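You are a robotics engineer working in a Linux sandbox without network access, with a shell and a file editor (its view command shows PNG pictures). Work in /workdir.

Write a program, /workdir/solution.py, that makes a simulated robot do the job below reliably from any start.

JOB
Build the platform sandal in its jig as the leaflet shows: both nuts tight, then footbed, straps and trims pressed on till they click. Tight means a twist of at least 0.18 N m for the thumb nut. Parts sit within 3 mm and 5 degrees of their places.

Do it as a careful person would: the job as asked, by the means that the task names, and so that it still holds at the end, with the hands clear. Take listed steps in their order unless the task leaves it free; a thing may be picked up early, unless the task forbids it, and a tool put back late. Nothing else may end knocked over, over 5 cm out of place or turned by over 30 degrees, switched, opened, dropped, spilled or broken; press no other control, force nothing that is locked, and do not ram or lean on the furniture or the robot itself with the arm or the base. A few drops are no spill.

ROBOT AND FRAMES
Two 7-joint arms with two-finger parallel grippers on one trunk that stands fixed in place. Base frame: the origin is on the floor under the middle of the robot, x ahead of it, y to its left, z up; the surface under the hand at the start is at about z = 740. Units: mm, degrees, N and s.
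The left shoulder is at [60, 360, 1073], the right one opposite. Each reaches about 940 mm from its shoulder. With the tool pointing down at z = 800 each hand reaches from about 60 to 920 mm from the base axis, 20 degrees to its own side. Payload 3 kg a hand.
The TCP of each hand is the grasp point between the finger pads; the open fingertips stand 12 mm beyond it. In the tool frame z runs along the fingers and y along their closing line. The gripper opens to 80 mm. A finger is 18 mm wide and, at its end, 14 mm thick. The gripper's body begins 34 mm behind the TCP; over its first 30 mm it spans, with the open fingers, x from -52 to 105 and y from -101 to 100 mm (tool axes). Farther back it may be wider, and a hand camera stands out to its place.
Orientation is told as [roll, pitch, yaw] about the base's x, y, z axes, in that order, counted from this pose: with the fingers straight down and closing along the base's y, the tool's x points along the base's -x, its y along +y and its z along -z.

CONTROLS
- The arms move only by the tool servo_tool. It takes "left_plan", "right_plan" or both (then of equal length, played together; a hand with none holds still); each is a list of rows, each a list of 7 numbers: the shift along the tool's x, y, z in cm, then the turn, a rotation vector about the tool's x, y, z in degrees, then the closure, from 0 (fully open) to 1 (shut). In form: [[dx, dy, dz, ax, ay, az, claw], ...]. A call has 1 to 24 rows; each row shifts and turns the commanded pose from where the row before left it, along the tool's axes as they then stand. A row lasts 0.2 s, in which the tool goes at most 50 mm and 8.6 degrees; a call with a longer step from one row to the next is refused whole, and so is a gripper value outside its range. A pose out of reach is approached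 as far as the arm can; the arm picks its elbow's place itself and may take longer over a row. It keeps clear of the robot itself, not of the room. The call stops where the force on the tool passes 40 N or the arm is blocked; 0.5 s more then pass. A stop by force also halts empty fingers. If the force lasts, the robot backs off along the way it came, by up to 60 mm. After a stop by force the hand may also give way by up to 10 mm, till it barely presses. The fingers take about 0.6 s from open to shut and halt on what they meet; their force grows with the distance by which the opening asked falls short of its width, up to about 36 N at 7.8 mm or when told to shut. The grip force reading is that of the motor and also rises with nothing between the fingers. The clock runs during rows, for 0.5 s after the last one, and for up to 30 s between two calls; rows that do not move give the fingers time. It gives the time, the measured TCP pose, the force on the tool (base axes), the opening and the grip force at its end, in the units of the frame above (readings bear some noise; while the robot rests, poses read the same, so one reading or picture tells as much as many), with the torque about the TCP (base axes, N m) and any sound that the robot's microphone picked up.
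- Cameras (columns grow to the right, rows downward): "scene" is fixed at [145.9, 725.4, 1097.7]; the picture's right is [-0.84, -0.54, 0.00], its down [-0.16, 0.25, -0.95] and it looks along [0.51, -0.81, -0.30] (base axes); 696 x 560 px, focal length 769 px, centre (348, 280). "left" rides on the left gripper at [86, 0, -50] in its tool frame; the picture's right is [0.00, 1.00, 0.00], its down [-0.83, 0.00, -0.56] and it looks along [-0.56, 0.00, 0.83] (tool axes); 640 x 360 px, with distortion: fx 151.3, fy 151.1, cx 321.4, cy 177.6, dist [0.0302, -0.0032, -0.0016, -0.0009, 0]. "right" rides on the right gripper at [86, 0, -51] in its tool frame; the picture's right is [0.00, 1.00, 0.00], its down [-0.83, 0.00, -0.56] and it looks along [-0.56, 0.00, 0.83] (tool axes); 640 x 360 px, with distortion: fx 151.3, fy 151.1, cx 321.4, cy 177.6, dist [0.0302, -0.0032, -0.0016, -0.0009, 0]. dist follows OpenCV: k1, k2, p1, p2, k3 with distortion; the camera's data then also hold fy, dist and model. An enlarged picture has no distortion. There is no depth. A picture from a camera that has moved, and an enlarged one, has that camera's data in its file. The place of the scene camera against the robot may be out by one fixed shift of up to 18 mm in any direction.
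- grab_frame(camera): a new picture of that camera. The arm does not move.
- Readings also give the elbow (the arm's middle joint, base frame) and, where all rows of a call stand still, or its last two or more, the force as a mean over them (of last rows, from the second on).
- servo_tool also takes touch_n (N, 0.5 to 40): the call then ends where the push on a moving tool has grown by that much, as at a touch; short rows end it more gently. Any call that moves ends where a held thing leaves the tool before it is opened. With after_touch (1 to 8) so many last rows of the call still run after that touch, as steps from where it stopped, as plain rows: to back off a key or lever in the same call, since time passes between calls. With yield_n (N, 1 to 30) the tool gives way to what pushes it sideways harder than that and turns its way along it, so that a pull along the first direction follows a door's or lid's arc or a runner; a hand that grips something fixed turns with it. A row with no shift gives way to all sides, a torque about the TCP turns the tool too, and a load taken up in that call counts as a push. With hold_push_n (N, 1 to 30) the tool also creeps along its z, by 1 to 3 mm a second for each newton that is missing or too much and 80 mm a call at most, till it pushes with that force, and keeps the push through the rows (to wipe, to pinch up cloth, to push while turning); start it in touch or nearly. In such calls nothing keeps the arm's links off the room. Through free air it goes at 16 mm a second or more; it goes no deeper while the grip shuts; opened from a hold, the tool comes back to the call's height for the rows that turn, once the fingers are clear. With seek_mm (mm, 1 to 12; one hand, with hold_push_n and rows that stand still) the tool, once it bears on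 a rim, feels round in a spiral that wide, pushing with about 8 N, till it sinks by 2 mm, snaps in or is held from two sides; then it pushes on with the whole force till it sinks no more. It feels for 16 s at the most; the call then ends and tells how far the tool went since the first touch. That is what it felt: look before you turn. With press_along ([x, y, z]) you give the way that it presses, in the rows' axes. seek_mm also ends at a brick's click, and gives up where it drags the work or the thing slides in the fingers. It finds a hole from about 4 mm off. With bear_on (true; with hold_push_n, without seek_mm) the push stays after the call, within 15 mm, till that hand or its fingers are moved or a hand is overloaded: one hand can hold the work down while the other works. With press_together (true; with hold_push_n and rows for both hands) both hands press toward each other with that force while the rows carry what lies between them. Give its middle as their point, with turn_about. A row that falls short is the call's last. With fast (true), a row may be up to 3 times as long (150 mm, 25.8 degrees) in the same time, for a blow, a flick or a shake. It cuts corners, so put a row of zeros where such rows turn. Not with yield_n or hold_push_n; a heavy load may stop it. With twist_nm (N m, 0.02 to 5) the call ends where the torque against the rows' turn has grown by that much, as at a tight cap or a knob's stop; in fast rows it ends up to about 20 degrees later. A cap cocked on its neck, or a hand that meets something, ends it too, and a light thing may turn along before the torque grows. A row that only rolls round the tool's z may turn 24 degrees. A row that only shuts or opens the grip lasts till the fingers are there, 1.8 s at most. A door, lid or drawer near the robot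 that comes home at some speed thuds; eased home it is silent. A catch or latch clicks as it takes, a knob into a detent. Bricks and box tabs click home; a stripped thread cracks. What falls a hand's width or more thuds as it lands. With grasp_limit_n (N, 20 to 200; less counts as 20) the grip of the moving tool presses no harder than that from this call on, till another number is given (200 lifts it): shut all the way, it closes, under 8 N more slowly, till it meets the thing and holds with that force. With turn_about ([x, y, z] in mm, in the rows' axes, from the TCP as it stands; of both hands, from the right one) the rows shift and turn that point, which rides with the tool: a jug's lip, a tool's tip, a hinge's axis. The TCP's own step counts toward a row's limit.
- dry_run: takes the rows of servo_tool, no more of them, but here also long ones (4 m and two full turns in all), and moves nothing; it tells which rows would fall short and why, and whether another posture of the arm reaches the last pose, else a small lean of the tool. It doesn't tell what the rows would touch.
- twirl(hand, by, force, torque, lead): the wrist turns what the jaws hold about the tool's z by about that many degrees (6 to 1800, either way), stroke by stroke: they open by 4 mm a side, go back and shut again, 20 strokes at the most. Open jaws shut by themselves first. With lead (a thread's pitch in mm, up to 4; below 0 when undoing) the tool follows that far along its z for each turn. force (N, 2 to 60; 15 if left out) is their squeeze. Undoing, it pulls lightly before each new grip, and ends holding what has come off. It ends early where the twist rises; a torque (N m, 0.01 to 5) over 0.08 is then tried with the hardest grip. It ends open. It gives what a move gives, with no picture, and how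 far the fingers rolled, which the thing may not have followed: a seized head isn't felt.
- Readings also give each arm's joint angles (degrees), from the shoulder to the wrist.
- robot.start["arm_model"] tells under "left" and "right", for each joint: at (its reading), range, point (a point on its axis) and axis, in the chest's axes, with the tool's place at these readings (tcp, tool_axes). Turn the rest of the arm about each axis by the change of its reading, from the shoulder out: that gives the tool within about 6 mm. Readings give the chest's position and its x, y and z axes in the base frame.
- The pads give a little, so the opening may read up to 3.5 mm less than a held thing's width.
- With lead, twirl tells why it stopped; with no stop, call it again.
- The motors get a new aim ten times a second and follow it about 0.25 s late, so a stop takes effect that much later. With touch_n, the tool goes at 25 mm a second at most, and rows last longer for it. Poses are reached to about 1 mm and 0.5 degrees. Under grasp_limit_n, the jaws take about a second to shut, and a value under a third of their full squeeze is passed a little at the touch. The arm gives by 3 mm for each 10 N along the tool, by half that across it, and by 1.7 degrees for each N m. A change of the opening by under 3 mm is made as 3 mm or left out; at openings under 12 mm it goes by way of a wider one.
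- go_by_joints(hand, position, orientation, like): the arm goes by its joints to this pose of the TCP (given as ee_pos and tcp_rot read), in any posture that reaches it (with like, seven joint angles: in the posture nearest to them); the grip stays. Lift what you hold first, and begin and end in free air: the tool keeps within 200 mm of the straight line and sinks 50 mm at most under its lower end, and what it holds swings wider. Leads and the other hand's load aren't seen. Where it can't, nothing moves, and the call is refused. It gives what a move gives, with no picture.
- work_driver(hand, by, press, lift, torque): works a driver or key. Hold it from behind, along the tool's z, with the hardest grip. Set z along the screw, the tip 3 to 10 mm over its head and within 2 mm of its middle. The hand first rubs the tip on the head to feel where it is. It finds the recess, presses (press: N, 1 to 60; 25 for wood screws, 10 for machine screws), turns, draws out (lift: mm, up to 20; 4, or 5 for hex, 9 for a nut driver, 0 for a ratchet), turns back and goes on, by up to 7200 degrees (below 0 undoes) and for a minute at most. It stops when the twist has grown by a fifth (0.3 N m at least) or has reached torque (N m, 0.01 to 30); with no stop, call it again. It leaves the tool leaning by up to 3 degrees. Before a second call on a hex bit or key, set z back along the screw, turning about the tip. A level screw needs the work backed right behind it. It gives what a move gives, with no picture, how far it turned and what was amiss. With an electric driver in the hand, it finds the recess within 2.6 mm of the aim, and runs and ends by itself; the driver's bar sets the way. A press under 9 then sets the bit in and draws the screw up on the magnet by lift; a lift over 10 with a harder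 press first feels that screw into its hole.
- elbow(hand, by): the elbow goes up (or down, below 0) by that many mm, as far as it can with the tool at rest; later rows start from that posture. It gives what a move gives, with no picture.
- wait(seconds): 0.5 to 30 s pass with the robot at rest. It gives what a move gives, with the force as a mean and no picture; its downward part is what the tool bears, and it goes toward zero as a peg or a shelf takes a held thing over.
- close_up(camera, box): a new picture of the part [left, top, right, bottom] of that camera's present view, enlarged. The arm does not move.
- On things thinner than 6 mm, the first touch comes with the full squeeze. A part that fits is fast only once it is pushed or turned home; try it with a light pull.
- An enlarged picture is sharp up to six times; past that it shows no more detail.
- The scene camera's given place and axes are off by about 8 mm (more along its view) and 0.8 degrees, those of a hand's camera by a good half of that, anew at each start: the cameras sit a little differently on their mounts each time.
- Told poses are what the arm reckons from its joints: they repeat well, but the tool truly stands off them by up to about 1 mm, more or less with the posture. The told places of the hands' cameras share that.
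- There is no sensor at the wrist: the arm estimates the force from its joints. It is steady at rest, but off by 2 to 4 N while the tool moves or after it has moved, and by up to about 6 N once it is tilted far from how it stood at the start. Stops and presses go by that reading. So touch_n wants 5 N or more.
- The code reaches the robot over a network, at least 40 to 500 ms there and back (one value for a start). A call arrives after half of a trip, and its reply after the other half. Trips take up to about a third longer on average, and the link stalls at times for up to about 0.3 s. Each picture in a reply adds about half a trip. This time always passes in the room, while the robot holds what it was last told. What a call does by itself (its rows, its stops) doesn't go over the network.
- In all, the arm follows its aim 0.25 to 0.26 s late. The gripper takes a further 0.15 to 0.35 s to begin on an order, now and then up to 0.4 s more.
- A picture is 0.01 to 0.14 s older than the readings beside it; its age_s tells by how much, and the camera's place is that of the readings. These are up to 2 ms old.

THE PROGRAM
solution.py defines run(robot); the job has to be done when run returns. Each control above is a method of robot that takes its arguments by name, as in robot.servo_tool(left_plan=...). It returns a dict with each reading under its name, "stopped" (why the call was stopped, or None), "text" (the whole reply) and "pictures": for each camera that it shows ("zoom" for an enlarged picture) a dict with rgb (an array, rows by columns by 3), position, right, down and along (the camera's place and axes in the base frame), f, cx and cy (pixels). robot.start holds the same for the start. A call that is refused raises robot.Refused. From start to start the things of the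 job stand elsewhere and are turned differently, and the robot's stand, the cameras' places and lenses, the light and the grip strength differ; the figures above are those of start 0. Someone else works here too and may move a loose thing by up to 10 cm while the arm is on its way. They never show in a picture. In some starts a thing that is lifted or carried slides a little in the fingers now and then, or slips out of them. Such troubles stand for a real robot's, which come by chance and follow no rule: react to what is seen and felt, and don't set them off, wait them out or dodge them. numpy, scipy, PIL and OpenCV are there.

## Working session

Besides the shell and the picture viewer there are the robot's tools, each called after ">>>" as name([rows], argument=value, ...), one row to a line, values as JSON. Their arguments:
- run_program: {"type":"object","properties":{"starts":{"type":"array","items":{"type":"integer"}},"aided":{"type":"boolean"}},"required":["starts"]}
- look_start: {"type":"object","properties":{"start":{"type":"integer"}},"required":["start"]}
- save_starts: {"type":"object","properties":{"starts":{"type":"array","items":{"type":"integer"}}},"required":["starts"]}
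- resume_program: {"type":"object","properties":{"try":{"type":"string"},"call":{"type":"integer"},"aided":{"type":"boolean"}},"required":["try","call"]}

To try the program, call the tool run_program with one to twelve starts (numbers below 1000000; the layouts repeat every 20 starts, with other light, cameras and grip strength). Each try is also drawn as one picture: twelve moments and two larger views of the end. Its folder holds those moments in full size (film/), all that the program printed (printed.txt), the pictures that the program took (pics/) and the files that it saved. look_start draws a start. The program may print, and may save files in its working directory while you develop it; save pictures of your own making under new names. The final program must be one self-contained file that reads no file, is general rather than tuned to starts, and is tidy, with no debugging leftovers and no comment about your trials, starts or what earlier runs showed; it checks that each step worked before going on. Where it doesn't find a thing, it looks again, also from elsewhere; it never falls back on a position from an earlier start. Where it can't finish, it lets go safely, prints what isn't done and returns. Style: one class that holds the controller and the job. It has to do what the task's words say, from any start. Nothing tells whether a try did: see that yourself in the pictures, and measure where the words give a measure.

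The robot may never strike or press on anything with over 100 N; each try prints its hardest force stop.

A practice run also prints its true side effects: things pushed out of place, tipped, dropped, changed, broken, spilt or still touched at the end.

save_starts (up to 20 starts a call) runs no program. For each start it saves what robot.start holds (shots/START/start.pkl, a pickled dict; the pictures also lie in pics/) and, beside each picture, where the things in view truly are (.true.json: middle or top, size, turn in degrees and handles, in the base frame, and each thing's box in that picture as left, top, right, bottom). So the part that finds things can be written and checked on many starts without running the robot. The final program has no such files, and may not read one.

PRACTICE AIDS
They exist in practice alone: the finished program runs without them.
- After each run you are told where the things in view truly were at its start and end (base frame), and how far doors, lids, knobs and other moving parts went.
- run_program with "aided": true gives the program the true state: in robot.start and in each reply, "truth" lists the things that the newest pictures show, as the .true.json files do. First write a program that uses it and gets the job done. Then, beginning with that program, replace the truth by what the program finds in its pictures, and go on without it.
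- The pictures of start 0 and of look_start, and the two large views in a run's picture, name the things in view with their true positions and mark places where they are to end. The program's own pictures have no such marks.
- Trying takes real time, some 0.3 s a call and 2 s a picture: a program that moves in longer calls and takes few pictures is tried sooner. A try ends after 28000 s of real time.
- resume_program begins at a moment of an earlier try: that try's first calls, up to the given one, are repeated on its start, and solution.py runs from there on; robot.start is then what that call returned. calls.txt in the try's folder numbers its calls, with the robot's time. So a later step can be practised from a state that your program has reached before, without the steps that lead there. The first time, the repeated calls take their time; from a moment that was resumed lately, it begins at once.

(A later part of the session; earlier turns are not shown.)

```bash
cd /workdir; cat dev/wrap.py; cat dev/sub.py; cut -c1-220 runs/026_start53/notes.txt | head -300
```

```text
# ======== development wrapper (not part of the final program) ========
import sys, pickle, time, base64, zlib, traceback
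np.set_printoptions(precision=1, suppress=True, linewidth=200)
class Dev(SandalBuilder):
    def __init__(s, robot):
        s.log = []; s.ncalls = 0; s.t0 = time.time(); s.truth = None; s.tag = ''
        if robot.start['clock'] < 1: super().__init__(robot)
    def call(s, control, **k):
        r = super().call(control, **k); s.ncalls += 1
        if 'truth' in r: s.truth = r['truth']
        if r.get('heard') or (r.get('stopped') and 'as much as was asked' not in r['stopped'] and 'sank' not in r['stopped'] and control != 'twirl'): s.note('   !', control, r.get('heard') or '', (r.get('stopped') or '')[:150])
        s.log.append(dict(n=s.ncalls, control=control, args=k, reply={a: b for a, b in r.items() if a not in ('pictures', 'truth', 'text')}, text=r.get('text') if control != 'close_up' and (r.get('stopped') or control != 'servo_tool') else None, aim={h: s.aim[h].copy() for h in SIDES}))
        return r
    def shoot(s, hand, points, *a, **k):
        v = super().shoot(hand, points, *a, **k)
        tag = '/'.join(f.name for f in traceback.extract_stack()[:-1] if f.name not in ('run', '<module>', 'main'))[-60:]
        s.log.append(dict(n=s.ncalls, view=dict(hand=hand, tool=v.tool, f=v.f, centre=v.centre, png=cv2.imencode('.png', v.rgb)[1], free=cv2.imencode('.png', v.free)[1]), lens=s.lens[hand].copy(), tag=s.tag or tag, truth=s.truth, gap=s.gap(hand)))
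        v.n = s.ncalls
        return v
    def fit(s, views, kind, guess, *a, **k):
        pose, q = super().fit(views, kind, guess, *a, **k)
        s.log.append(dict(n=s.ncalls, fit=kind, views=[v.n for v in views], guess=guess, pose=pose, q=q))
        return pose, q
    def snapshot(s):
        d = {k: v for k, v in s.__dict__.items() if k not in ('robot', 'state', 'shapes', 'log', 't0', 'grips', 'truth')}
        s.log.append(dict(n=s.ncalls, snapshot=pickle.dumps(d)))
    def dump(s):
        pickle.dump(s.log, open('log.pkl', 'wb')); print('calls', s.ncalls, 'clock', s.state['clock'], 'real', round(time.time() - s.t0), 'cpu', round(time.process_time()))
    def restore(s, robot, blob):
        s.__dict__.update(pickle.loads(zlib.decompress(base64.b64decode(blob))))
        s.robot = robot; s.state = robot.start; s.shapes = kit_shapes()
        s.grips = {kind: (strap_grips if kind in STRAPS else flat_grips)(kind, model) for kind, model in s.shapes.items()}
    def note(s, *a):
        s.log.append(dict(n=s.ncalls, note=' '.join(map(str, a)), clock=s.state['clock']))
        open('notes.txt', 'a').write(f"{s.ncalls} t{s.state['clock']:.0f} " + ' '.join(map(str, a)) + '\n')
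    def carry_out(s, step):
        s.snapshot(); super().carry_out(step)
    def survey(s, *a, **k):
        s.snapshot(); super().survey(*a, **k); s.note('survey', [(p.kind[:3], *np.round(s.middle(p)).astype(int).tolist(), round(p.quality, 2)) for p in s.parts])
    def attempt(s, step, again):
        s.snapshot(); s.note('STEP', s.done, step.kind, 'AGAIN' if again else '')
        try: super().attempt(step, again)
        except Exception as e:
            s.note('TROUBLE', [f.name for f in traceback.extract_tb(sys.exc_info()[2])][-4:], repr(e)); raise
    def take(s, part, plan):
        T = part.pose @ plan.grip.pose
        s.note('take', part.kind, plan.hand, 'w', plan.grip.width, s.spelled(plan.hand, T).round(), f'cost {plan.cost:.1f}'); super().take(part, plan)
    def check_load(s, hand):
        old = s.load[hand].pose
        try: super().check_load(hand)
        finally:
            d = s.load[hand].pose @ inverse(old); s.note('  load', f"q{[e['q'] for e in s.log if 'fit' in e][-1]:.2f}", d[:3, 3], rotvec(d), 'gap', s.gap(hand))
    def inspect(s, hand, part, **kw):
        old = part.pose; k = len(s.log)
        try: return super().inspect(hand, part, **kw)
        finally: s.note('  inspect', [round(e['q'], 2) for e in s.log[k:] if 'fit' in e], part.pose[:3, 3] - old[:3, 3], rotvec(part.pose @ inverse(old)))
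    def sight(s, hand, kind, pose, *a, **k):
        p, q = super().sight(hand, kind, pose, *a, **k); s.note('  sight', kind, f'q{q:.2f}', p[:3, 3] - pose[:3, 3], rotvec(p @ inverse(pose))); return p, q
    def feel(s, hand, goal, force, *a, **k):
        r = super().feel(hand, goal, force, *a, **k); s.note('  feel', force, r, s.pose(hand)[:3, 3] - goal[:3, 3], s.state[hand + '_ft_force'], s.state.get('heard')); return r
    def set_down(s, hand, seat):
        s.note('set_down', s.spelled(hand, seat).round()); super().set_down(hand, seat)
    def press_on(s, *a):
        s.note('PRESS_ON'); return super().press_on(*a)
    def drag(s, part, plan):
        s.note('drag', part.kind, plan.hand, 'way', (plan.seat - part.pose)[:3, 3], 'slant', round(slant(part.pose)), round(slant(s.aim[plan.hand]))); super().drag(part, plan)
def sub(p,a,b):
    p='/workdir/'+p;s=open(p).read(); assert s.count(a)==1,(p,s.count(a),a); open(p,'w').write(s.replace(a,b))
def between(p,a,b,new):
    p='/workdir/'+p;s=open(p).read(); assert s.count(a)==1,(p,s.count(a),a);i=s.index(a);j=s.index(b,i+1) if b else len(s); open(p,'w').write(s[:i]+new+s[j:])
0 t0 STEP 0 blue layer 
81 t120 survey [('nut', 660, 68, 755, 0.92), ('nut', 675, -139, 755, 0.9), ('dai', 689, -2, 757, 0.81), ('toe', 792, 23, 763, 0.84), ('yel', 655, 150, 756, 0.83), ('blu', 655, -320, 756, 0.81), ('blu', 654, 260, 756, 0.8
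84 t123   inspect [0.95, 0.95, 0.95, 0.94, 0.94, 0.95] [0.4 0.2 0. ] [-0.   0.  -0.1]
86 t125   inspect [0.94, 0.94, 0.94, 0.94, 0.94, 0.94] [-0.3 -0.9  0. ] [-0.  -0.  -0.1]
87 t128   feel 10 False [ 0.6 -0.4 -0.4] [0.9, -0.6, 1.4] None
87 t128 take blue layer right w 57 [ 633. -320.  764.    0.   -0.  180.] cost 4.5
90 t131   load q0.87 [-0.2  0.6 -0.6] [-0.2  0.1 -0.3] gap 56.4
92 t135   load q0.87 [-0.1  0.1  0.2] [0.3 0.  0. ] gap 56.4
94 t139   feel 6 False [-0.1  0.1  0. ] [0.1, 0.4, 0.7] None
94 t139    hop 0 [0. 0. 0.] [ -0.3   0.3 -58. ] 58.0 False
95 t144   feel 14 False [-0.5  0.2  2.1] [0.2, -0.5, 5.5] None
100 t148   sight blue layer q0.86 [ 0.3  0.2 -0.2] [-0.  -0.   0.1]
100 t148 STEP 1 yellow layer 
103 t152   inspect [0.96, 0.96, 0.98, 0.95, 0.95, 0.98] [0.2 0.4 0.1] [ 0.  -0.   0.2]
105 t154   inspect [0.23, 0.23, 0.27] [0. 0. 0.] [0. 0. 0.]
105 t154 TROUBLE ['fetch', 'reach_for', 'inspect', 'inspect'] Trouble('the yellow layer is not where it was')
105 t154 STEP 1 yellow layer AGAIN
142 t223 survey [('foo', 615, -422, 758, 0.86), ('dai', 690, -2, 757, 0.78), ('nut', 660, 67, 755, 0.76), ('toe', 792, 22, 763, 0.82), ('but', 659, -67, 755, 0.73), ('yel', 656, 149, 756, 0.76), ('yel', 636, -284, 756, 0
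145 t228   inspect [0.96, 0.96, 0.97, 0.96, 0.96, 0.97] [ 0.1 -0.9  0.1] [-0.  -0.  -0.5]
147 t229   inspect [0.93, 0.93, 0.97, 0.92, 0.93, 0.97] [-1.2  1.   0.2] [0.  0.  0.2]
148 t232   feel 10 False [-0.   1.   0.6] [0.3, 0.2, 1.0] None
148 t232 take yellow layer right w 57 [633. 150. 764.  -0.  -0. 180.] cost 4.7
151 t236   load q0.91 [-0.1  0.5  0. ] [-0.3  0.3  0.2] gap 56.4
153 t240   load q0.86 [ 0.1  0.1 -0. ] [ 0.2 -0.  -0. ] gap 56.4
155 t243   feel 6 False [-0.6  0.5 -0.2] [1.1, 0.4, 0.3] None
155 t243    hop 0 [0. 0. 0.] [ -0.7   0.5 -45.8] 45.8 False
156 t247   feel 14 False [0.1 1.1 2.3] [-2.1, -1.1, 5.2] None
161 t251   sight yellow layer q0.84 [ 0.6  1.2 -0. ] [0. 0. 0.]
161 t251 STEP 2 blue layer 
165 t257   inspect [0.91, 0.91, 0.92, 0.91, 0.91, 0.92] [ 0.4  0.6 -0. ] [-0.  -0.   0.5]
167 t259   inspect [0.92, 0.92, 0.93, 0.92, 0.92, 0.93] [-0.6 -0.4  0.1] [ 0.  -0.  -0.1]
168 t262   feel 10 False [-0.9 -0.1  0. ] [1.2, 1.7, 0.7] None
168 t262 take blue layer left w 57 [625. 260. 764.  -0.  -0.   0.] cost 3.0
171 t265   load q0.83 [-1.3  0.3 -0.3] [ 0.1  0.1 -0.1] gap 55.6
173 t270   load q0.86 [ 0.1 -0.   0.1] [-0.3 -0.2 -0.1] gap 55.6
175 t272   feel 6 True [-0.1  0.7 11.6] [0.1, 0.3, -0.4] None
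175 t272    hop 0 [0. 0. 0.] [  0.7  -0.2 -45.6] 45.6 False
178 t274   load q0.84 [-0.  0. -0.] [ 0.2 -0.   0.1] gap 55.6
180 t278   feel 6 False [-0.1 -0.7 -0.6] [1.0, 0.2, 0.5] None
180 t278    hop 1 [ 0.4 -0.5  0. ] [ -0.3  -0.6 -33.4] 33.4 False
181 t281   feel 14 False [ 0.5 -0.9  2. ] [-0.7, -0.4, 5.9] None
186 t286   sight blue layer q0.86 [-0.3  0.7 -0.6] [-0.6  0.   0.4]
186 t286 STEP 3 yellow layer 
189 t300   inspect [0.9, 0.9, 0.91, 0.89, 0.9, 0.9] [-0.3 -0.4  0.1] [-0.   0.  -1.2]
191 t302   inspect [0.89, 0.89, 0.94, 0.81, 0.81, 0.89] [0.3 0.7 0.2] [-0.   0.  -0.4]
192 t304   feel 10 False [ 0.1  0.9 -0.5] [0.2, 1.0, 1.3] None
192 t304 take nut left w 26.0 [ 660.   68.  764.   -0.    0. -141.] cost 5.7
195 t307   load q0.95 [ 0.3  0.3 -1.2] [-0.1  0.1  0. ] gap 24.0
195 t307 set_down [ 654.  184.  764.    0.   -0. -135.]
197 t311   feel 6 False [ 0.7 -0.1  0.6] [0.0, 1.5, 2.1] None
202 t346   inspect [0.85, 0.85, 0.85, 0.84, 0.85, 0.86] [ 0.4 -0.8 -0. ] [0.  0.  1.1]
204 t348   inspect [0.77, 0.78, 0.9, 0.78, 0.79, 0.9] [-0.6 -0.8 -0.9] [ 1.4 -3.4 -0.6]
205 t351   feel 10 False [-0.  -0.5  1.2] [0.2, 0.9, 2.7] None
205 t351 take button left w 22.0 [ 658.  -69.  763.    1.   -3. -179.] cost 6.2
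208 t354   load q0.29 [-0.4  0.2  0.3] [-0.2 -0.4  0. ] gap 21.1
208 t354 set_down [ 564.  184.  764.    0.   -0. -120.]
210 t360   feel 6 True [ 0.3 -0.3  0.7] [0.5, -0.1, 1.3] None
216 t375   inspect [0.96, 0.96, 0.97, 0.94, 0.95, 0.97] [ 0.2 -1.2  0.1] [-0.  -0.   0.1]
218 t376   inspect [0.96, 0.96, 0.97, 0.95, 0.96, 0.97] [-0.5  0.4  0.1] [ 0.   0.  -0.2]
219 t380   feel 10 False [ 0.1  0.1 -0.2] [-0.5, 0.1, 0.0] None
219 t380 take yellow layer right w 57 [ 606. -283.  764.    0.   -0.  177.] cost 3.0
222 t383   load q0.91 [ 0.1  0.4 -0.3] [ 0.2  0.1 -0. ] gap 55.6
224 t387   load q0.87 [-0.   0.1  0.1] [ 0.2 -0.1 -0.1] gap 55.6
226 t390   feel 6 False [0.2 0.5 0.3] [0.3, -0.1, 0.3] None
226 t390    hop 0 [0. 0. 0.] [ -0.5  -0.1 -22.3] 22.3 False
227 t392   feel 14 True [-0.1  0.4 21.5] [-0.3, -0.8, 0.6] None
230 t394   load q0.88 [-0.  0. -0.] [0.  0.3 0. ] gap 55.6
232 t397   feel 6 False [0.4 0.1 0.5] [1.0, 0.6, 0.7] None
232 t397    hop 1 [-0.4  0.5  0. ] [ -0.6   0.2 -22.5] 22.5 False
233 t400   feel 14 False [-0.1  0.2  2.3] [-1.6, -1.2, 4.5] None
238 t405   sight yellow layer q0.87 [-0.1  0.3 -0.1] [-0.1  0.1 -0.3]
238 t405 STEP 4 blue layer 
242 t417   inspect [0.72, 0.73, 0.8, 0.73, 0.73, 0.8] [ 1.  -0.8  0.2] [ 0.  0. -0.]
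244 t419   inspect [0.76, 0.76, 0.85, 0.74, 0.74, 0.84] [ 0.2 -0.3  0.2] [0.  0.  0.2]
245 t422   feel 10 False [-0.2  0.7  0. ] [-0.7, 0.3, 1.6] None
245 t422 drag blue layer left way [ 28.9 -50.9  -0.3] slant 0 0
246 t423   feel 5 True [-0.2  0.6  8. ] [-0.2, -1.0, -0.9] None
249 t428   inspect [0.82, 0.82, 0.85, 0.82, 0.82, 0.85] [ 1.4 -0.7 -0. ] [0.  0.  0.7]
252 t432   inspect [0.94, 0.94, 0.95, 0.94, 0.94, 0.95] [-0.4  0.3 -0.2] [ 0.  -0.  -0.2]
254 t434   inspect [0.94, 0.94, 0.94, 0.93, 0.93, 0.94] [-0.  -0.5 -0. ] [-0.   0.   0.1]
255 t437   feel 10 False [ 0.4  0.  -0.3] [0.1, 0.1, 2.1] None
255 t437 take blue layer left w 57 [ 732.  344.  764.    0.    0. -170.] cost 3.2
258 t440   load q0.85 [-0.3  0.2 -0.5] [-0.2 -0.   0.1] gap 55.6
260 t444   load q0.87 [ 0.3  0.1 -0. ] [ 0.2 -0.   0. ] gap 55.6
262 t448   feel 6 False [-0.2  0.5  1.4] [0.1, 0.0, 4.5] None
262 t448    hop 0 [0. 0. 0.] [  0.5  -0.1 -11.4] 11.4 False
263 t449    ! servo_tool  stopped in row 4 (left hand): the force on the tool passed its limit at 40 N (the readings are from after the stop); the commanded pose is now the mea
263 t449   feel 14 True [-0.6  0.2 11.3] [-0.9, 1.0, 3.2] None
266 t451   load q0.86 [ 0.  -0.  -0.3] [ 0.  -0.1  0. ] gap 55.6
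268 t455    ! servo_tool  stopped in row 5 (left hand): the force on the tool passed its limit at 40 N (the readings are from after the stop); the commanded pose is now the mea
268 t455   feel 6 True [-0.1 -0.5  4.8] [-0.3, 0.2, 0.0] None
268 t455    hop 1 [ 0.4 -0.5  0. ] [  0.   -0.6 -14.8] 14.8 False
269 t456    ! servo_tool  stopped in row 5 (left hand): the force on the tool passed its limit at 40 N (the readings are from after the stop); the commanded pose is now the mea
269 t456   feel 14 True [-0.1  0.5  8.3] [1.4, -0.3, 0.6] None
272 t459   load q0.86 [ 0. -0. -0.] [-0.1 -0.2 -0.1] gap 55.6
274 t462    ! servo_tool  stopped in row 4 (left hand): the force on the tool passed its limit at 40 N (the readings are from after the stop); the commanded pose is now the mea
274 t462   feel 6 True [-0.6  0.4  5.5] [-0.7, 0.5, 1.7] None
274 t462    hop 2 [-0.9  0.1 -0. ] [ -0.4  -0.5 -15.5] 15.5 False
275 t463    ! servo_tool  stopped in row 3 (left hand): the force on the tool passed its limit at 40 N (the readings are from after the stop); the commanded pose is now the mea
275 t463   feel 14 True [-0.6  0.4 15.6] [0.5, -1.0, -0.1] None
278 t465   load q0.87 [ 0.1 -0.  -0. ] [ 0.  -0.2 -0. ] gap 55.6
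280 t469   feel 6 False [ 0.3 -0.1  2.7] [-7.6, 5.5, 16.5] None
280 t469    hop 3 [0.9 0.7 0. ] [  0.9   1.  -12.7] 12.7 False
281 t470    ! servo_tool  stopped in row 4 (left hand): the force on the tool passed its limit at 40 N (the readings are from after the stop); the commanded pose is now the mea
281 t470   feel 14 True [-0.7 -0.1 11.9] [-0.2, -0.8, 0.4] None
284 t472   load q0.86 [-0.1  0.1  0.1] [ 0.2 -0.3  0. ] gap 55.6
286 t476    ! servo_tool  stopped in row 5 (left hand): the force on the tool passed its limit at 40 N (the readings are from after the stop); the commanded pose is now the mea
286 t476   feel 6 True [-0.2 -0.1  2.7] [1.0, 0.7, -0.3] None
286 t476    hop 4 [-0.2 -1.3 -0. ] [ -0.1  -1.4 -12.7] 12.7 False
287 t477    ! servo_tool  stopped in row 3 (left hand): the force on the tool passed its limit at 40 N (the readings are from after the stop); the commanded pose is now the mea
287 t477   feel 14 True [-0.2 -0.7 14.8] [1.0, -0.9, -0.4] None
290 t479   load q0.88 [ 0.1 -0.  -0. ] [ 0.1 -0.1 -0. ] gap 55.6
292 t483   feel 6 True [ 0.6 -0.3 10.5] [-6.3, 4.4, 15.0] None
292 t483    hop 5 [-0.8  1.2 -0. ] [ -0.8   1.9 -20.5] 20.5 False
295 t485   load q0.86 [-0.  0.  0.] [ 0.1 -0.1  0.1] gap 55.6
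297 t489   feel 6 False [-0.3  0.3  0.9] [0.3, -0.1, -0.7] None
297 t489    hop 6 [ 1.5 -0.4  0. ] [  2.1  -0.7 -10.8] 10.9 False
298 t491    ! servo_tool  stopped in row 5 (left hand): the force on the tool passed its limit at 40 N (the readings are from after the stop); the commanded pose is now the mea
298 t491   feel 14 True [-0.5  0.6  4.1] [0.7, 0.6, -0.2] None
303 t496   sight blue layer q0.41 [-6.   0.2  0.7] [-0.1  0.1 -0.4]
306 t498   sight blue layer q0.52 [-0.7 -1.   0.2] [ 0.4 -0.1 -1.8]
306 t498 STEP 5 nut 
310 t511   inspect [0.9, 0.9, 0.91, 0.84, 0.87, 0.91] [ 1.5 -2.   0.1] [0.  0.  2.2]
312 t513   inspect [0.88, 0.88, 0.89, 0.83, 0.83, 0.85] [-0.8  0.8  0.1] [0.  0.  0.4]
313 t516   feel 10 False [0.  0.3 0.5] [-0.7, -0.2, 0.5] None
313 t516 take nut right w 26.0 [ 675. -139.  764.    0.    0.  169.] cost 5.6
316 t518   load q0.94 [ 0.5  0.6 -0.4] [-0.2  0.5  0. ] gap 24.3
318 t523   sight blue layer q0.43 [-0.4 -0.6  0.1] [-0.  -0.   0.2]
320 t525   load q0.87 [ 0.3  0.  -0.1] [ 0.1 -0.3  0. ] gap 24.3
322 t528   feel 6 True [ 0.  -0.4 21.7] [-0.5, -0.1, -1.3] None
322 t528    hop 0 [0. 0. 0.] [  0.1  -0.5 -20.7] 20.7 False
325 t531   feel 6 True [ 0.3  0.5 22.1] [1.0, 0.1, -0.8] None
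325 t531    hop 1 [ 0.2  0.6 -0. ] [ -0.4   0.8 -21.1] 21.1 False
328 t534   feel 6 True [-0.4  1.1 21.2] [-1.4, -0.2, -1.1] None
328 t534    hop 2 [ 0.4 -0.8  0. ] [  0.2   0.3 -20.2] 20.2 False
331 t538   feel 6 True [-0.2 -1.4 20.8] [-1.4, 0.4, -0.9] None
331 t538    hop 3 [-1.   0.4  0. ] [ -0.2  -0.7 -19.8] 19.8 False
331 t538 TROUBLE ['attempt', 'carry_out', 'carry_out', 'lower'] Trouble('the nut would not go onto its seat')
331 t538 STEP 5 nut AGAIN
333 t540 set_down [ 675. -139.  764.    0.    0.  169.]
335 t548   feel 6 False [ 0.6  0.7 -0.1] [-0.7, 0.8, -0.6] None
341 t553   sight nut q0.14 [-0.6  0.4  0.3] [ 0.3  0.2 -0.2]
342 t553   sight nut q0.18 [-0.9  0.2  0.5] [ 0.1 -0.1  0.1]
343 t553   sight nut q0.17 [-1.1  0.3  1.9] [ 0.4  1.1 -0.1]
377 t609 survey [('nut', 654, 184, 755, 0.87), ('but', 559, 187, 755, 0.84), ('nut', 676, -138, 755, 0.81), ('dai', 690, -2, 757, 0.8), ('toe', 793, 23, 763, 0.84), ('ins', 755, -116, 763, 0.74), ('foo', 615, -423, 758, 
380 t617   inspect [0.91, 0.91, 0.92, 0.77, 0.77, 0.77] [ 1.2 -0.8  0.1] [-0.  0. -1.]
382 t618   inspect [0.9, 0.9, 0.92, 0.9, 0.9, 0.92] [-1.  -0.6  0.1] [ 0.   0.  -0.2]
383 t621   feel 10 False [ 0.7 -0.   0.9] [0.0, 0.1, 1.3] None
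383 t621 take nut right w 26.0 [ 677. -139.  764.    0.    0.  162.] cost 5.6
386 t624   load q0.93 [ 0.6  0.6 -0.4] [-0.3  0.   0.1] gap 24.0
388 t629   sight blue layer q0.00 [-0.8 -1.  -0.4] [ 0.   0.  -0.8]
390 t630   load q0.93 [0.  0.1 0. ] [0.  0.6 0. ] gap 24.0
392 t634   feel 6 True [ 1.1  0.3 11.5] [-0.9, -1.0, 0.2] None
392 t634    hop 0 [0. 0. 0.] [ -1.2  -0.3 -10.5] 10.5 False
395 t637   feel 6 True [-0.1 -0.8 11.4] [0.8, -0.6, 0.3] None
395 t637    hop 1 [ 0.2  0.6 -0. ] [  0.6  -0.1 -10.4] 10.4 False
398 t640   feel 6 True [ 0.2 -0.5  9.1] [-1.6, -0.7, -0.1] None
398 t640    hop 2 [ 0.4 -0.8  0. ] [ 0.4 -1.4 -8.1] 8.1 False
399 t704    twirl  [580.  -53.  835.8]
400 t767    twirl  [580.2 -52.6 832.3]
401 t802    twirl the twist at the wrist rose to the torque asked for [580.4 -53.1 832. ]
404 t806    twists [0.0, 0.49]
410 t810   sight blue layer q0.00 [ 1.   0.2 -0.5] [-0.1  0.1 -1.1]
411 t810   sight nut q0.78 [-0.6 -1.8 -0.1] [ 0.1  0.  -3.7]
411 t810 STEP 6 nut 
415 t822   inspect [0.93, 0.93, 0.93, 0.93, 0.93, 0.93] [ 1.8 -0.3  0. ] [-0.   0.  -0.5]
417 t824   inspect [0.9, 0.9, 0.92, 0.9, 0.9, 0.93] [ 0.6 -0.7  0.1] [-0.  -0.  -0.3]
418 t827   feel 10 False [ 0.2  0.7 -0.4] [0.7, 1.2, 0.6] None
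418 t827 take nut left w 26.0 [656. 183. 764.  -0.   0. -61.] cost 7.6
421 t830   load q0.95 [ 0.4  0.3 -1. ] [-0.2 -0.  -0. ] gap 25.1
423 t832   sight blue layer q0.00 [ 0.2 -1.1  0.2] [ 0.  -0.  -0.7]
425 t834   load q0.87 [ 0.3  0.1 -0.2] [0.2 0.4 0. ] gap 25.1
427 t837   feel 6 True [ 0.7  0.2 11.1] [0.2, 0.5, 0.3] None
427 t837    hop 0 [0. 0. 0.] [  0.5   0.5 -10.1] 10.1 False
430 t840   feel 6 True [-0.3 -0.  11.1] [0.6, 0.9, -0.7] None
430 t840    hop 1 [ 0.1 -0.6 -0. ] [ -0.1  -0.9 -10.1] 10.1 False
433 t844   feel 6 True [ 0.3  0.1 11.3] [0.0, 0.1, 0.4] None
433 t844    hop 2 [-0.8  0.5  0. ] [ -0.5   0.7 -10.3] 10.3 False
436 t847   feel 6 True [-0.2 -0.4 11.2] [0.1, 1.2, 0.6] None
436 t847    hop 3 [ 1.1  0.2 -0. ] [  0.6   0.2 -10.2] 10.2 False
439 t851   feel 6 True [ 0.4 -0.4 11. ] [0.3, 0.5, 0.3] None
439 t851    hop 4 [-0.8 -1.   0. ] [ -1.1  -0.5 -10. ] 10.0 False
442 t854   feel 6 True [-0.1  0.3 11.3] [0.2, 0.1, 0.1] None
442 t854    hop 5 [-0.1  1.5  0. ] [  0.1   1.2 -10.3] 10.3 False
445 t858   feel 6 True [-0.2 -0.1 11.2] [-0.4, 0.0, 0.3] None
445 t858    hop 6 [ 1.1 -1.1 -0. ] [  0.9  -1.2 -10.3] 10.2 False
448 t861   feel 6 True [ 0.5 -0.  11.1] [0.4, -0.4, -0.4] None
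448 t861    hop 7 [-1.7  0.1  0. ] [ -1.6   0.5 -10.1] 10.1 False
451 t863   sight blue layer q0.00 [ 0.5 -1.2  0.3] [ 0.  -0.  -0.6]
453 t865   load q0.89 [ 0.2  0.  -0.2] [ 0.  -0.6 -0. ] gap 25.1
455 t868   feel 6 True [ 0.4 -0.  11.4] [0.8, 1.0, 0.3] None
455 t868    hop 8 [1.4 1.2 0. ] [  1.6   1.5 -10.3] 10.4 False
458 t871   feel 6 True [ 0.4 -0.4 11.4] [0.2, 0.7, -0.1] None
458 t871    hop 9 [-0.2 -1.9 -0. ] [ -0.4  -1.3 -10.4] 10.4 False
461 t875   feel 6 True [-0.3  0.2  9.3] [0.9, 0.3, 0.6] None
461 t875    hop 10 [-1.2  1.7 -0. ] [-1.1  1.4 -8.3] 8.3 False
462 t938    twirl  [579.1  52.5 834.5]
463 t999    twirl  [579.1  52.3 832.9]
464 t1034    twirl the twist at the wrist rose to the torque asked for [578.4  52.6 832.2]
472 t1042    twists [0.0, 0.16, 0.1, 0.04, -0.04, 0.05, 0.53]
478 t1047   sight blue layer q0.00 [-1.4  0.7 -1.5] [-0.7 -0.  -0.7]
479 t1047   sight nut q0.83 [-0.4 -1.5  0.3] [ 0.1 -0.  -0.3]
479 t1047 STEP 7 footbed 
483 t1061   inspect [0.77, 0.76, 0.79, 0.77, 0.77, 0.79] [ 0.  -1.2  0.1] [-0.   0.  -0.1]
485 t1062   inspect [0.71, 0.72, 0.82, 0.74, 0.74, 0.82] [ 0.4 -0.2  0.3] [-0.   0.  -0.1]
486 t1066   feel 10 False [-0.1 -0.2  0.1] [-1.1, -1.0, 0.2] None
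486 t1066 drag footbed right way [15.1 59.3 -0.1] slant 0 0
487 t1067   feel 5 True [ 0.1 -0.1  6.7] [-1.1, -1.1, -0.4] None
490 t1072   inspect [0.8, 0.8, 0.82, 0.8, 0.8, 0.82] [-2.2 -2.5 -0. ] [0.  0.  0.2]
493 t1076   inspect [0.9, 0.9, 0.9, 0.9, 0.9, 0.9] [-0.6  0.9 -0. ] [-0.  0.  0.]
495 t1078   inspect [0.94, 0.94, 0.95, 0.94, 0.94, 0.95] [0.6 0.2 0.1] [ 0.   0.  -0.2]
496 t1081   feel 10 False [0.7 0.4 0.2] [-1.0, 0.1, -0.7] None
496 t1081 take footbed right w 57 [ 657. -372.  765.    0.    0.   -1.] cost 2.6
499 t1084   load q0.92 [ 0.4  0.6 -0.6] [ 0.2  0.2 -0.3] gap 55.6
501 t1088   load q0.84 [0.2 0.1 0. ] [ 0.  -0.1  0.1] gap 55.6
503 t1091   feel 6 True [ 0.6 -0.3 10.7] [-0.5, 0.0, 1.4] None
503 t1091    hop 0 [0. 0. 0.] [ 0.3 -0.6 -8.7] 8.7 False
506 t1093   load q0.83 [-0.1  0.   0. ] [0.1 0.3 0. ] gap 55.6
508 t1097   feel 6 True [ 0.4 -0.7  2.8] [-1.2, -0.2, 0.1] None
508 t1097    hop 1 [-0.4  0.5  0. ] [ 0.2  0.  -0.8] 0.8 False
509 t1099    press 12 -0.20000000000004547 [-3.0, -4.1, 10.3] None
510 t1101    ! servo_tool snap 
510 t1101    press 20 -1.2999999999999545 [-8.5, -8.3, 19.8] snap
516 t1107   sight footbed q0.88 [-0.  -0.6 -0.8] [0.  0.1 0. ]
516 t1107 STEP 8 toe strap 
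519 t1126   inspect [0.82, 0.82, 0.87, 0.49, 0.52, 0.48, 0.82, 0.82, 0.82, 0.17, 0.22, 0.2] [-1.6  0.5  0.1] [-0.  -0.  -1.1]
521 t1128   inspect [0.78, 0.79, 0.85, 0.36, 0.36, 0.34, 0.36, 0.74, 0.62, 0.17, 0.2, 0.21] [1.1 0.8 0.3] [-0.  -0.  -2.9]
522 t1132   feel 10 False [ 0.2 -0.4  0.3] [-0.1, -0.6, -0.2] None
522 t1132 take toe strap right w 3 [761.  43. 774.   5. -11.  27.] cost 13.0
525 t1134   load q0.84 [ 0.3  0.3 -1.2] [-0.5  1.4 -0. ] gap 3.5
525 t1134 set_down [ 547. -298.  773.   -1.  -12.   -3.]
527 t1141   feel 6 True [ 0.7 -0.4  1.9] [-0.8, -0.2, 0.4] None
532 t1146   inspect [0.61, 0.6, 0.57, 0.54, 0.51, 0.66, 0.24, 0.31, 0.34, 0.18, 0.19, 0.21, 0.28, 0.29, 0.34] [-1.   0.1  0. ] [-0.   0.   0.7]
534 t1148   inspect [0.82, 0.82, 0.67, 0.82, 0.82, 0.67, 0.28, 0.32, 0.38, 0.15, 0.15, 0.17, 0.25, 0.2, 0.24] [ 1.4 -0.2  0. ] [0.  0.  1.8]
535 t1151   feel 10 False [ 0.7  0.3 -0.4] [-1.2, -1.6, 0.6] None
535 t1151 take toe strap right w 69.99977658793351 [ 564. -330.  767.   -2.   40.    3.] cost 9.3
538 t1154   load q0.88 [ 2.2  0.3 -0.2] [-0.4 -1.3 -0.2] gap 68.6
540 t1159   sight footbed q0.82 [-0.1 -1.6 -0.4] [-0.  -0.  -0.3]
542 t1161   load q0.76 [-0.2 -0.  -0.2] [-0.1 -1.  -0.5] gap 68.6
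544 t1164   feel 6 True [ 0.5  0.4 11.1] [0.8, -1.3, 0.7] None
544 t1164    hop 0 [0. 0. 0.] [-7.4 -0.5 -6.2] 9.6 False
547 t1166   load q0.84 [-0.5  0.1  0.4] [0.  2.7 0. ] gap 68.9
549 t1169   feel 6 True [ 0.1 -0.3 11.6] [0.7, -0.1, 1.6] None
549 t1169    hop 1 [-0.3  0.5  0.3] [-7.9  0.4 -6.4] 10.1 False
552 t1171   load q0.83 [-0.  0.  0.] [0.1 0.6 0.1] gap 68.9
554 t1174   feel 6 True [ 0.3  0.3 11.7] [0.7, -0.8, 1.6] None
554 t1174    hop 2 [ 0.6 -0.1 -0.7] [-7.5 -0.4 -7. ] 10.2 False
557 t1176   load q0.84 [-0.1 -0.  -0. ] [ 0.   0.5 -0. ] gap 68.9
559 t1178   feel 6 True [-0.1 -0.3 10.8] [0.0, -1.4, 1.2] None
559 t1178    hop 3 [-0.6 -0.7  0.7] [-7.6 -0.6 -5.3] 9.3 False
562 t1181   load q0.81 [-0.1  0.1  0. ] [0.1 0.1 0.1] gap 68.9
564 t1184   feel 6 True [ 0.7 -0.2 11.9] [0.7, -1.0, 0.8] None
564 t1184    hop 4 [ 0.2  1.3 -0.2] [-7.8  0.6 -6.8] 10.4 False
567 t1186   load q0.81 [-0.  0. -0.] [ 0.1  0.1 -0. ] gap 68.9
569 t1188   feel 6 True [-0.   0.7 11.3] [0.8, -1.9, 1.1] None
569 t1188    hop 5 [ 0.5 -1.2 -0.6] [-7.7 -1.2 -6.1] 9.8 False
572 t1190   load q0.82 [-0.1  0.   0.1] [-0.   0.5  0. ] gap 68.9
574 t1193   feel 6 True [-0.4 -0.4 11.6] [0.5, -1.4, 2.0] None
574 t1193    hop 6 [-0.9  0.4  1.2] [-8.6  0.9 -5.3] 10.1 False
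577 t1195   load q0.81 [-0.  0.  0.] [-0.   0.4  0. ] gap 68.9
579 t1198   feel 6 True [ 0.2 -0.1 11.9] [-0.1, -0.4, 0.1] None
579 t1198    hop 7 [ 0.9  0.8 -1.2] [-7.2  0.6 -7.6] 10.4 False
582 t1200   sight footbed q0.82 [-0.  -2.1 -1.4] [-0.  -0.  -0.1]
584 t1202   load q0.81 [-0. -0. -0.] [-0.1 -0.2 -0.1] gap 68.9
586 t1205   feel 6 True [-0.8  0.4 11.9] [1.7, -0.5, 1.2] None
586 t1205    hop 8 [-0.4 -1.7  0.5] [-8.9 -0.9 -5.6] 10.4 False
589 t1207   load q0.82 [ 0. -0. -0.] [-0.   0.2  0. ] gap 68.9
591 t1210   feel 6 True [-0.  -0.5 12.9] [0.9, -0.7, 1.5] None
591 t1210    hop 9 [-0.4  1.8  0.6] [-9.2  1.9 -6.7] 11.4 False
594 t1212   load q0.81 [0. 0. 0.] [ 0.  -0.4  0. ] gap 68.9
596 t1214   feel 6 True [ 0.2  0.3 12.8] [2.0, -1.4, 1.2] None
596 t1214    hop 10 [ 1.1 -0.9 -1.5] [-7.9 -1.  -8.2] 11.3 False
599 t1216   load q0.82 [-0.2 -0.   0. ] [-0.   0.8 -0.2] gap 68.9
601 t1219   feel 6 True [ 0.2 -0.1 12.8] [0.6, -1.5, 1.1] None
601 t1219    hop 11 [-1.3 -0.6  1.6] [-10.2  -0.8  -5.3] 11.3 False
604 t1221   load q0.80 [ 0.  -0.  -0.1] [-0.  -0.2  0. ] gap 68.9
606 t1224   feel 6 True [-0.1 -0.2 13.1] [-0.2, -1.0, 0.9] None
606 t1224    hop 12 [ 0.7  1.9 -0.9] [-8.4  2.1 -8.1] 11.6 False
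609 t1226   load q0.81 [ 0.1  0.  -0. ] [ 0.  -0.3  0. ] gap 68.9
611 t1229   feel 6 True [-0.9  0.1 12.8] [1.4, -1.2, 0.7] None
611 t1229    hop 13 [ 0.3 -2.3 -0.4] [-8.7 -1.3 -7.2] 11.3 False
614 t1231   load q0.82 [-0. -0.  0.] [ 0.   0.1 -0. ] gap 68.9
616 t1234   feel 6 True [ 0.7  0.  12.6] [2.5, -0.8, 0.5] None
616 t1234    hop 14 [-1.2  1.4  1.6] [-10.    0.8  -5.1] 11.1 False
619 t1235   load q0.81 [-0. -0.  0.] [-0. -0.  0.] gap 68.9
621 t1238   feel 6 True [-0.2 -0.1 13. ] [1.5, 0.4, 1.6] None
621 t1238    hop 15 [ 1.5  0.3 -2. ] [-7.5  0.5 -9. ] 11.5 False
624 t1241   sight footbed q0.83 [-0.  -1.4 -0.4] [-0.  -0.  -0.2]
626 t1242   load q0.81 [-0.1 -0.   0. ] [-0.   0.2 -0.1] gap 68.9
628 t1246   feel 6 True [ 0.4  0.3 10.9] [1.3, -1.7, 1.1] None
628 t1246    hop 16 [0. 0. 0.] [-7.6 -0.3 -5.4] 9.4 False
631 t1248   load q0.82 [-0.  0.  0.] [ 0. -0.  0.] gap 68.9
633 t1251   feel 6 True [ 0.4  0.4 10.2] [1.5, -0.7, -0.9] None
633 t1251    hop 17 [-0.   0.6  0. ] [-7.2  0.3 -4.9] 8.7 False
636 t1253   load q0.81 [-0.  0. -0.] [0.1 0.3 0. ] gap 68.9
638 t1256   feel 6 True [-0.1 -0.2 12.1] [0.8, 0.4, 0.5] None
638 t1256    hop 18 [ 0.4 -0.7 -0.5] [-7.9 -0.5 -7.1] 10.6 False
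641 t1258   load q0.81 [-0.1  0.1  0.1] [0.1 0.3 0.2] gap 68.9
643 t1261   feel 6 True [-0.  -0.8 10.6] [0.1, -0.4, -0.1] None
643 t1261    hop 19 [-0.7  0.1  0.9] [-7.5  0.1 -5.2] 9.1 False
```

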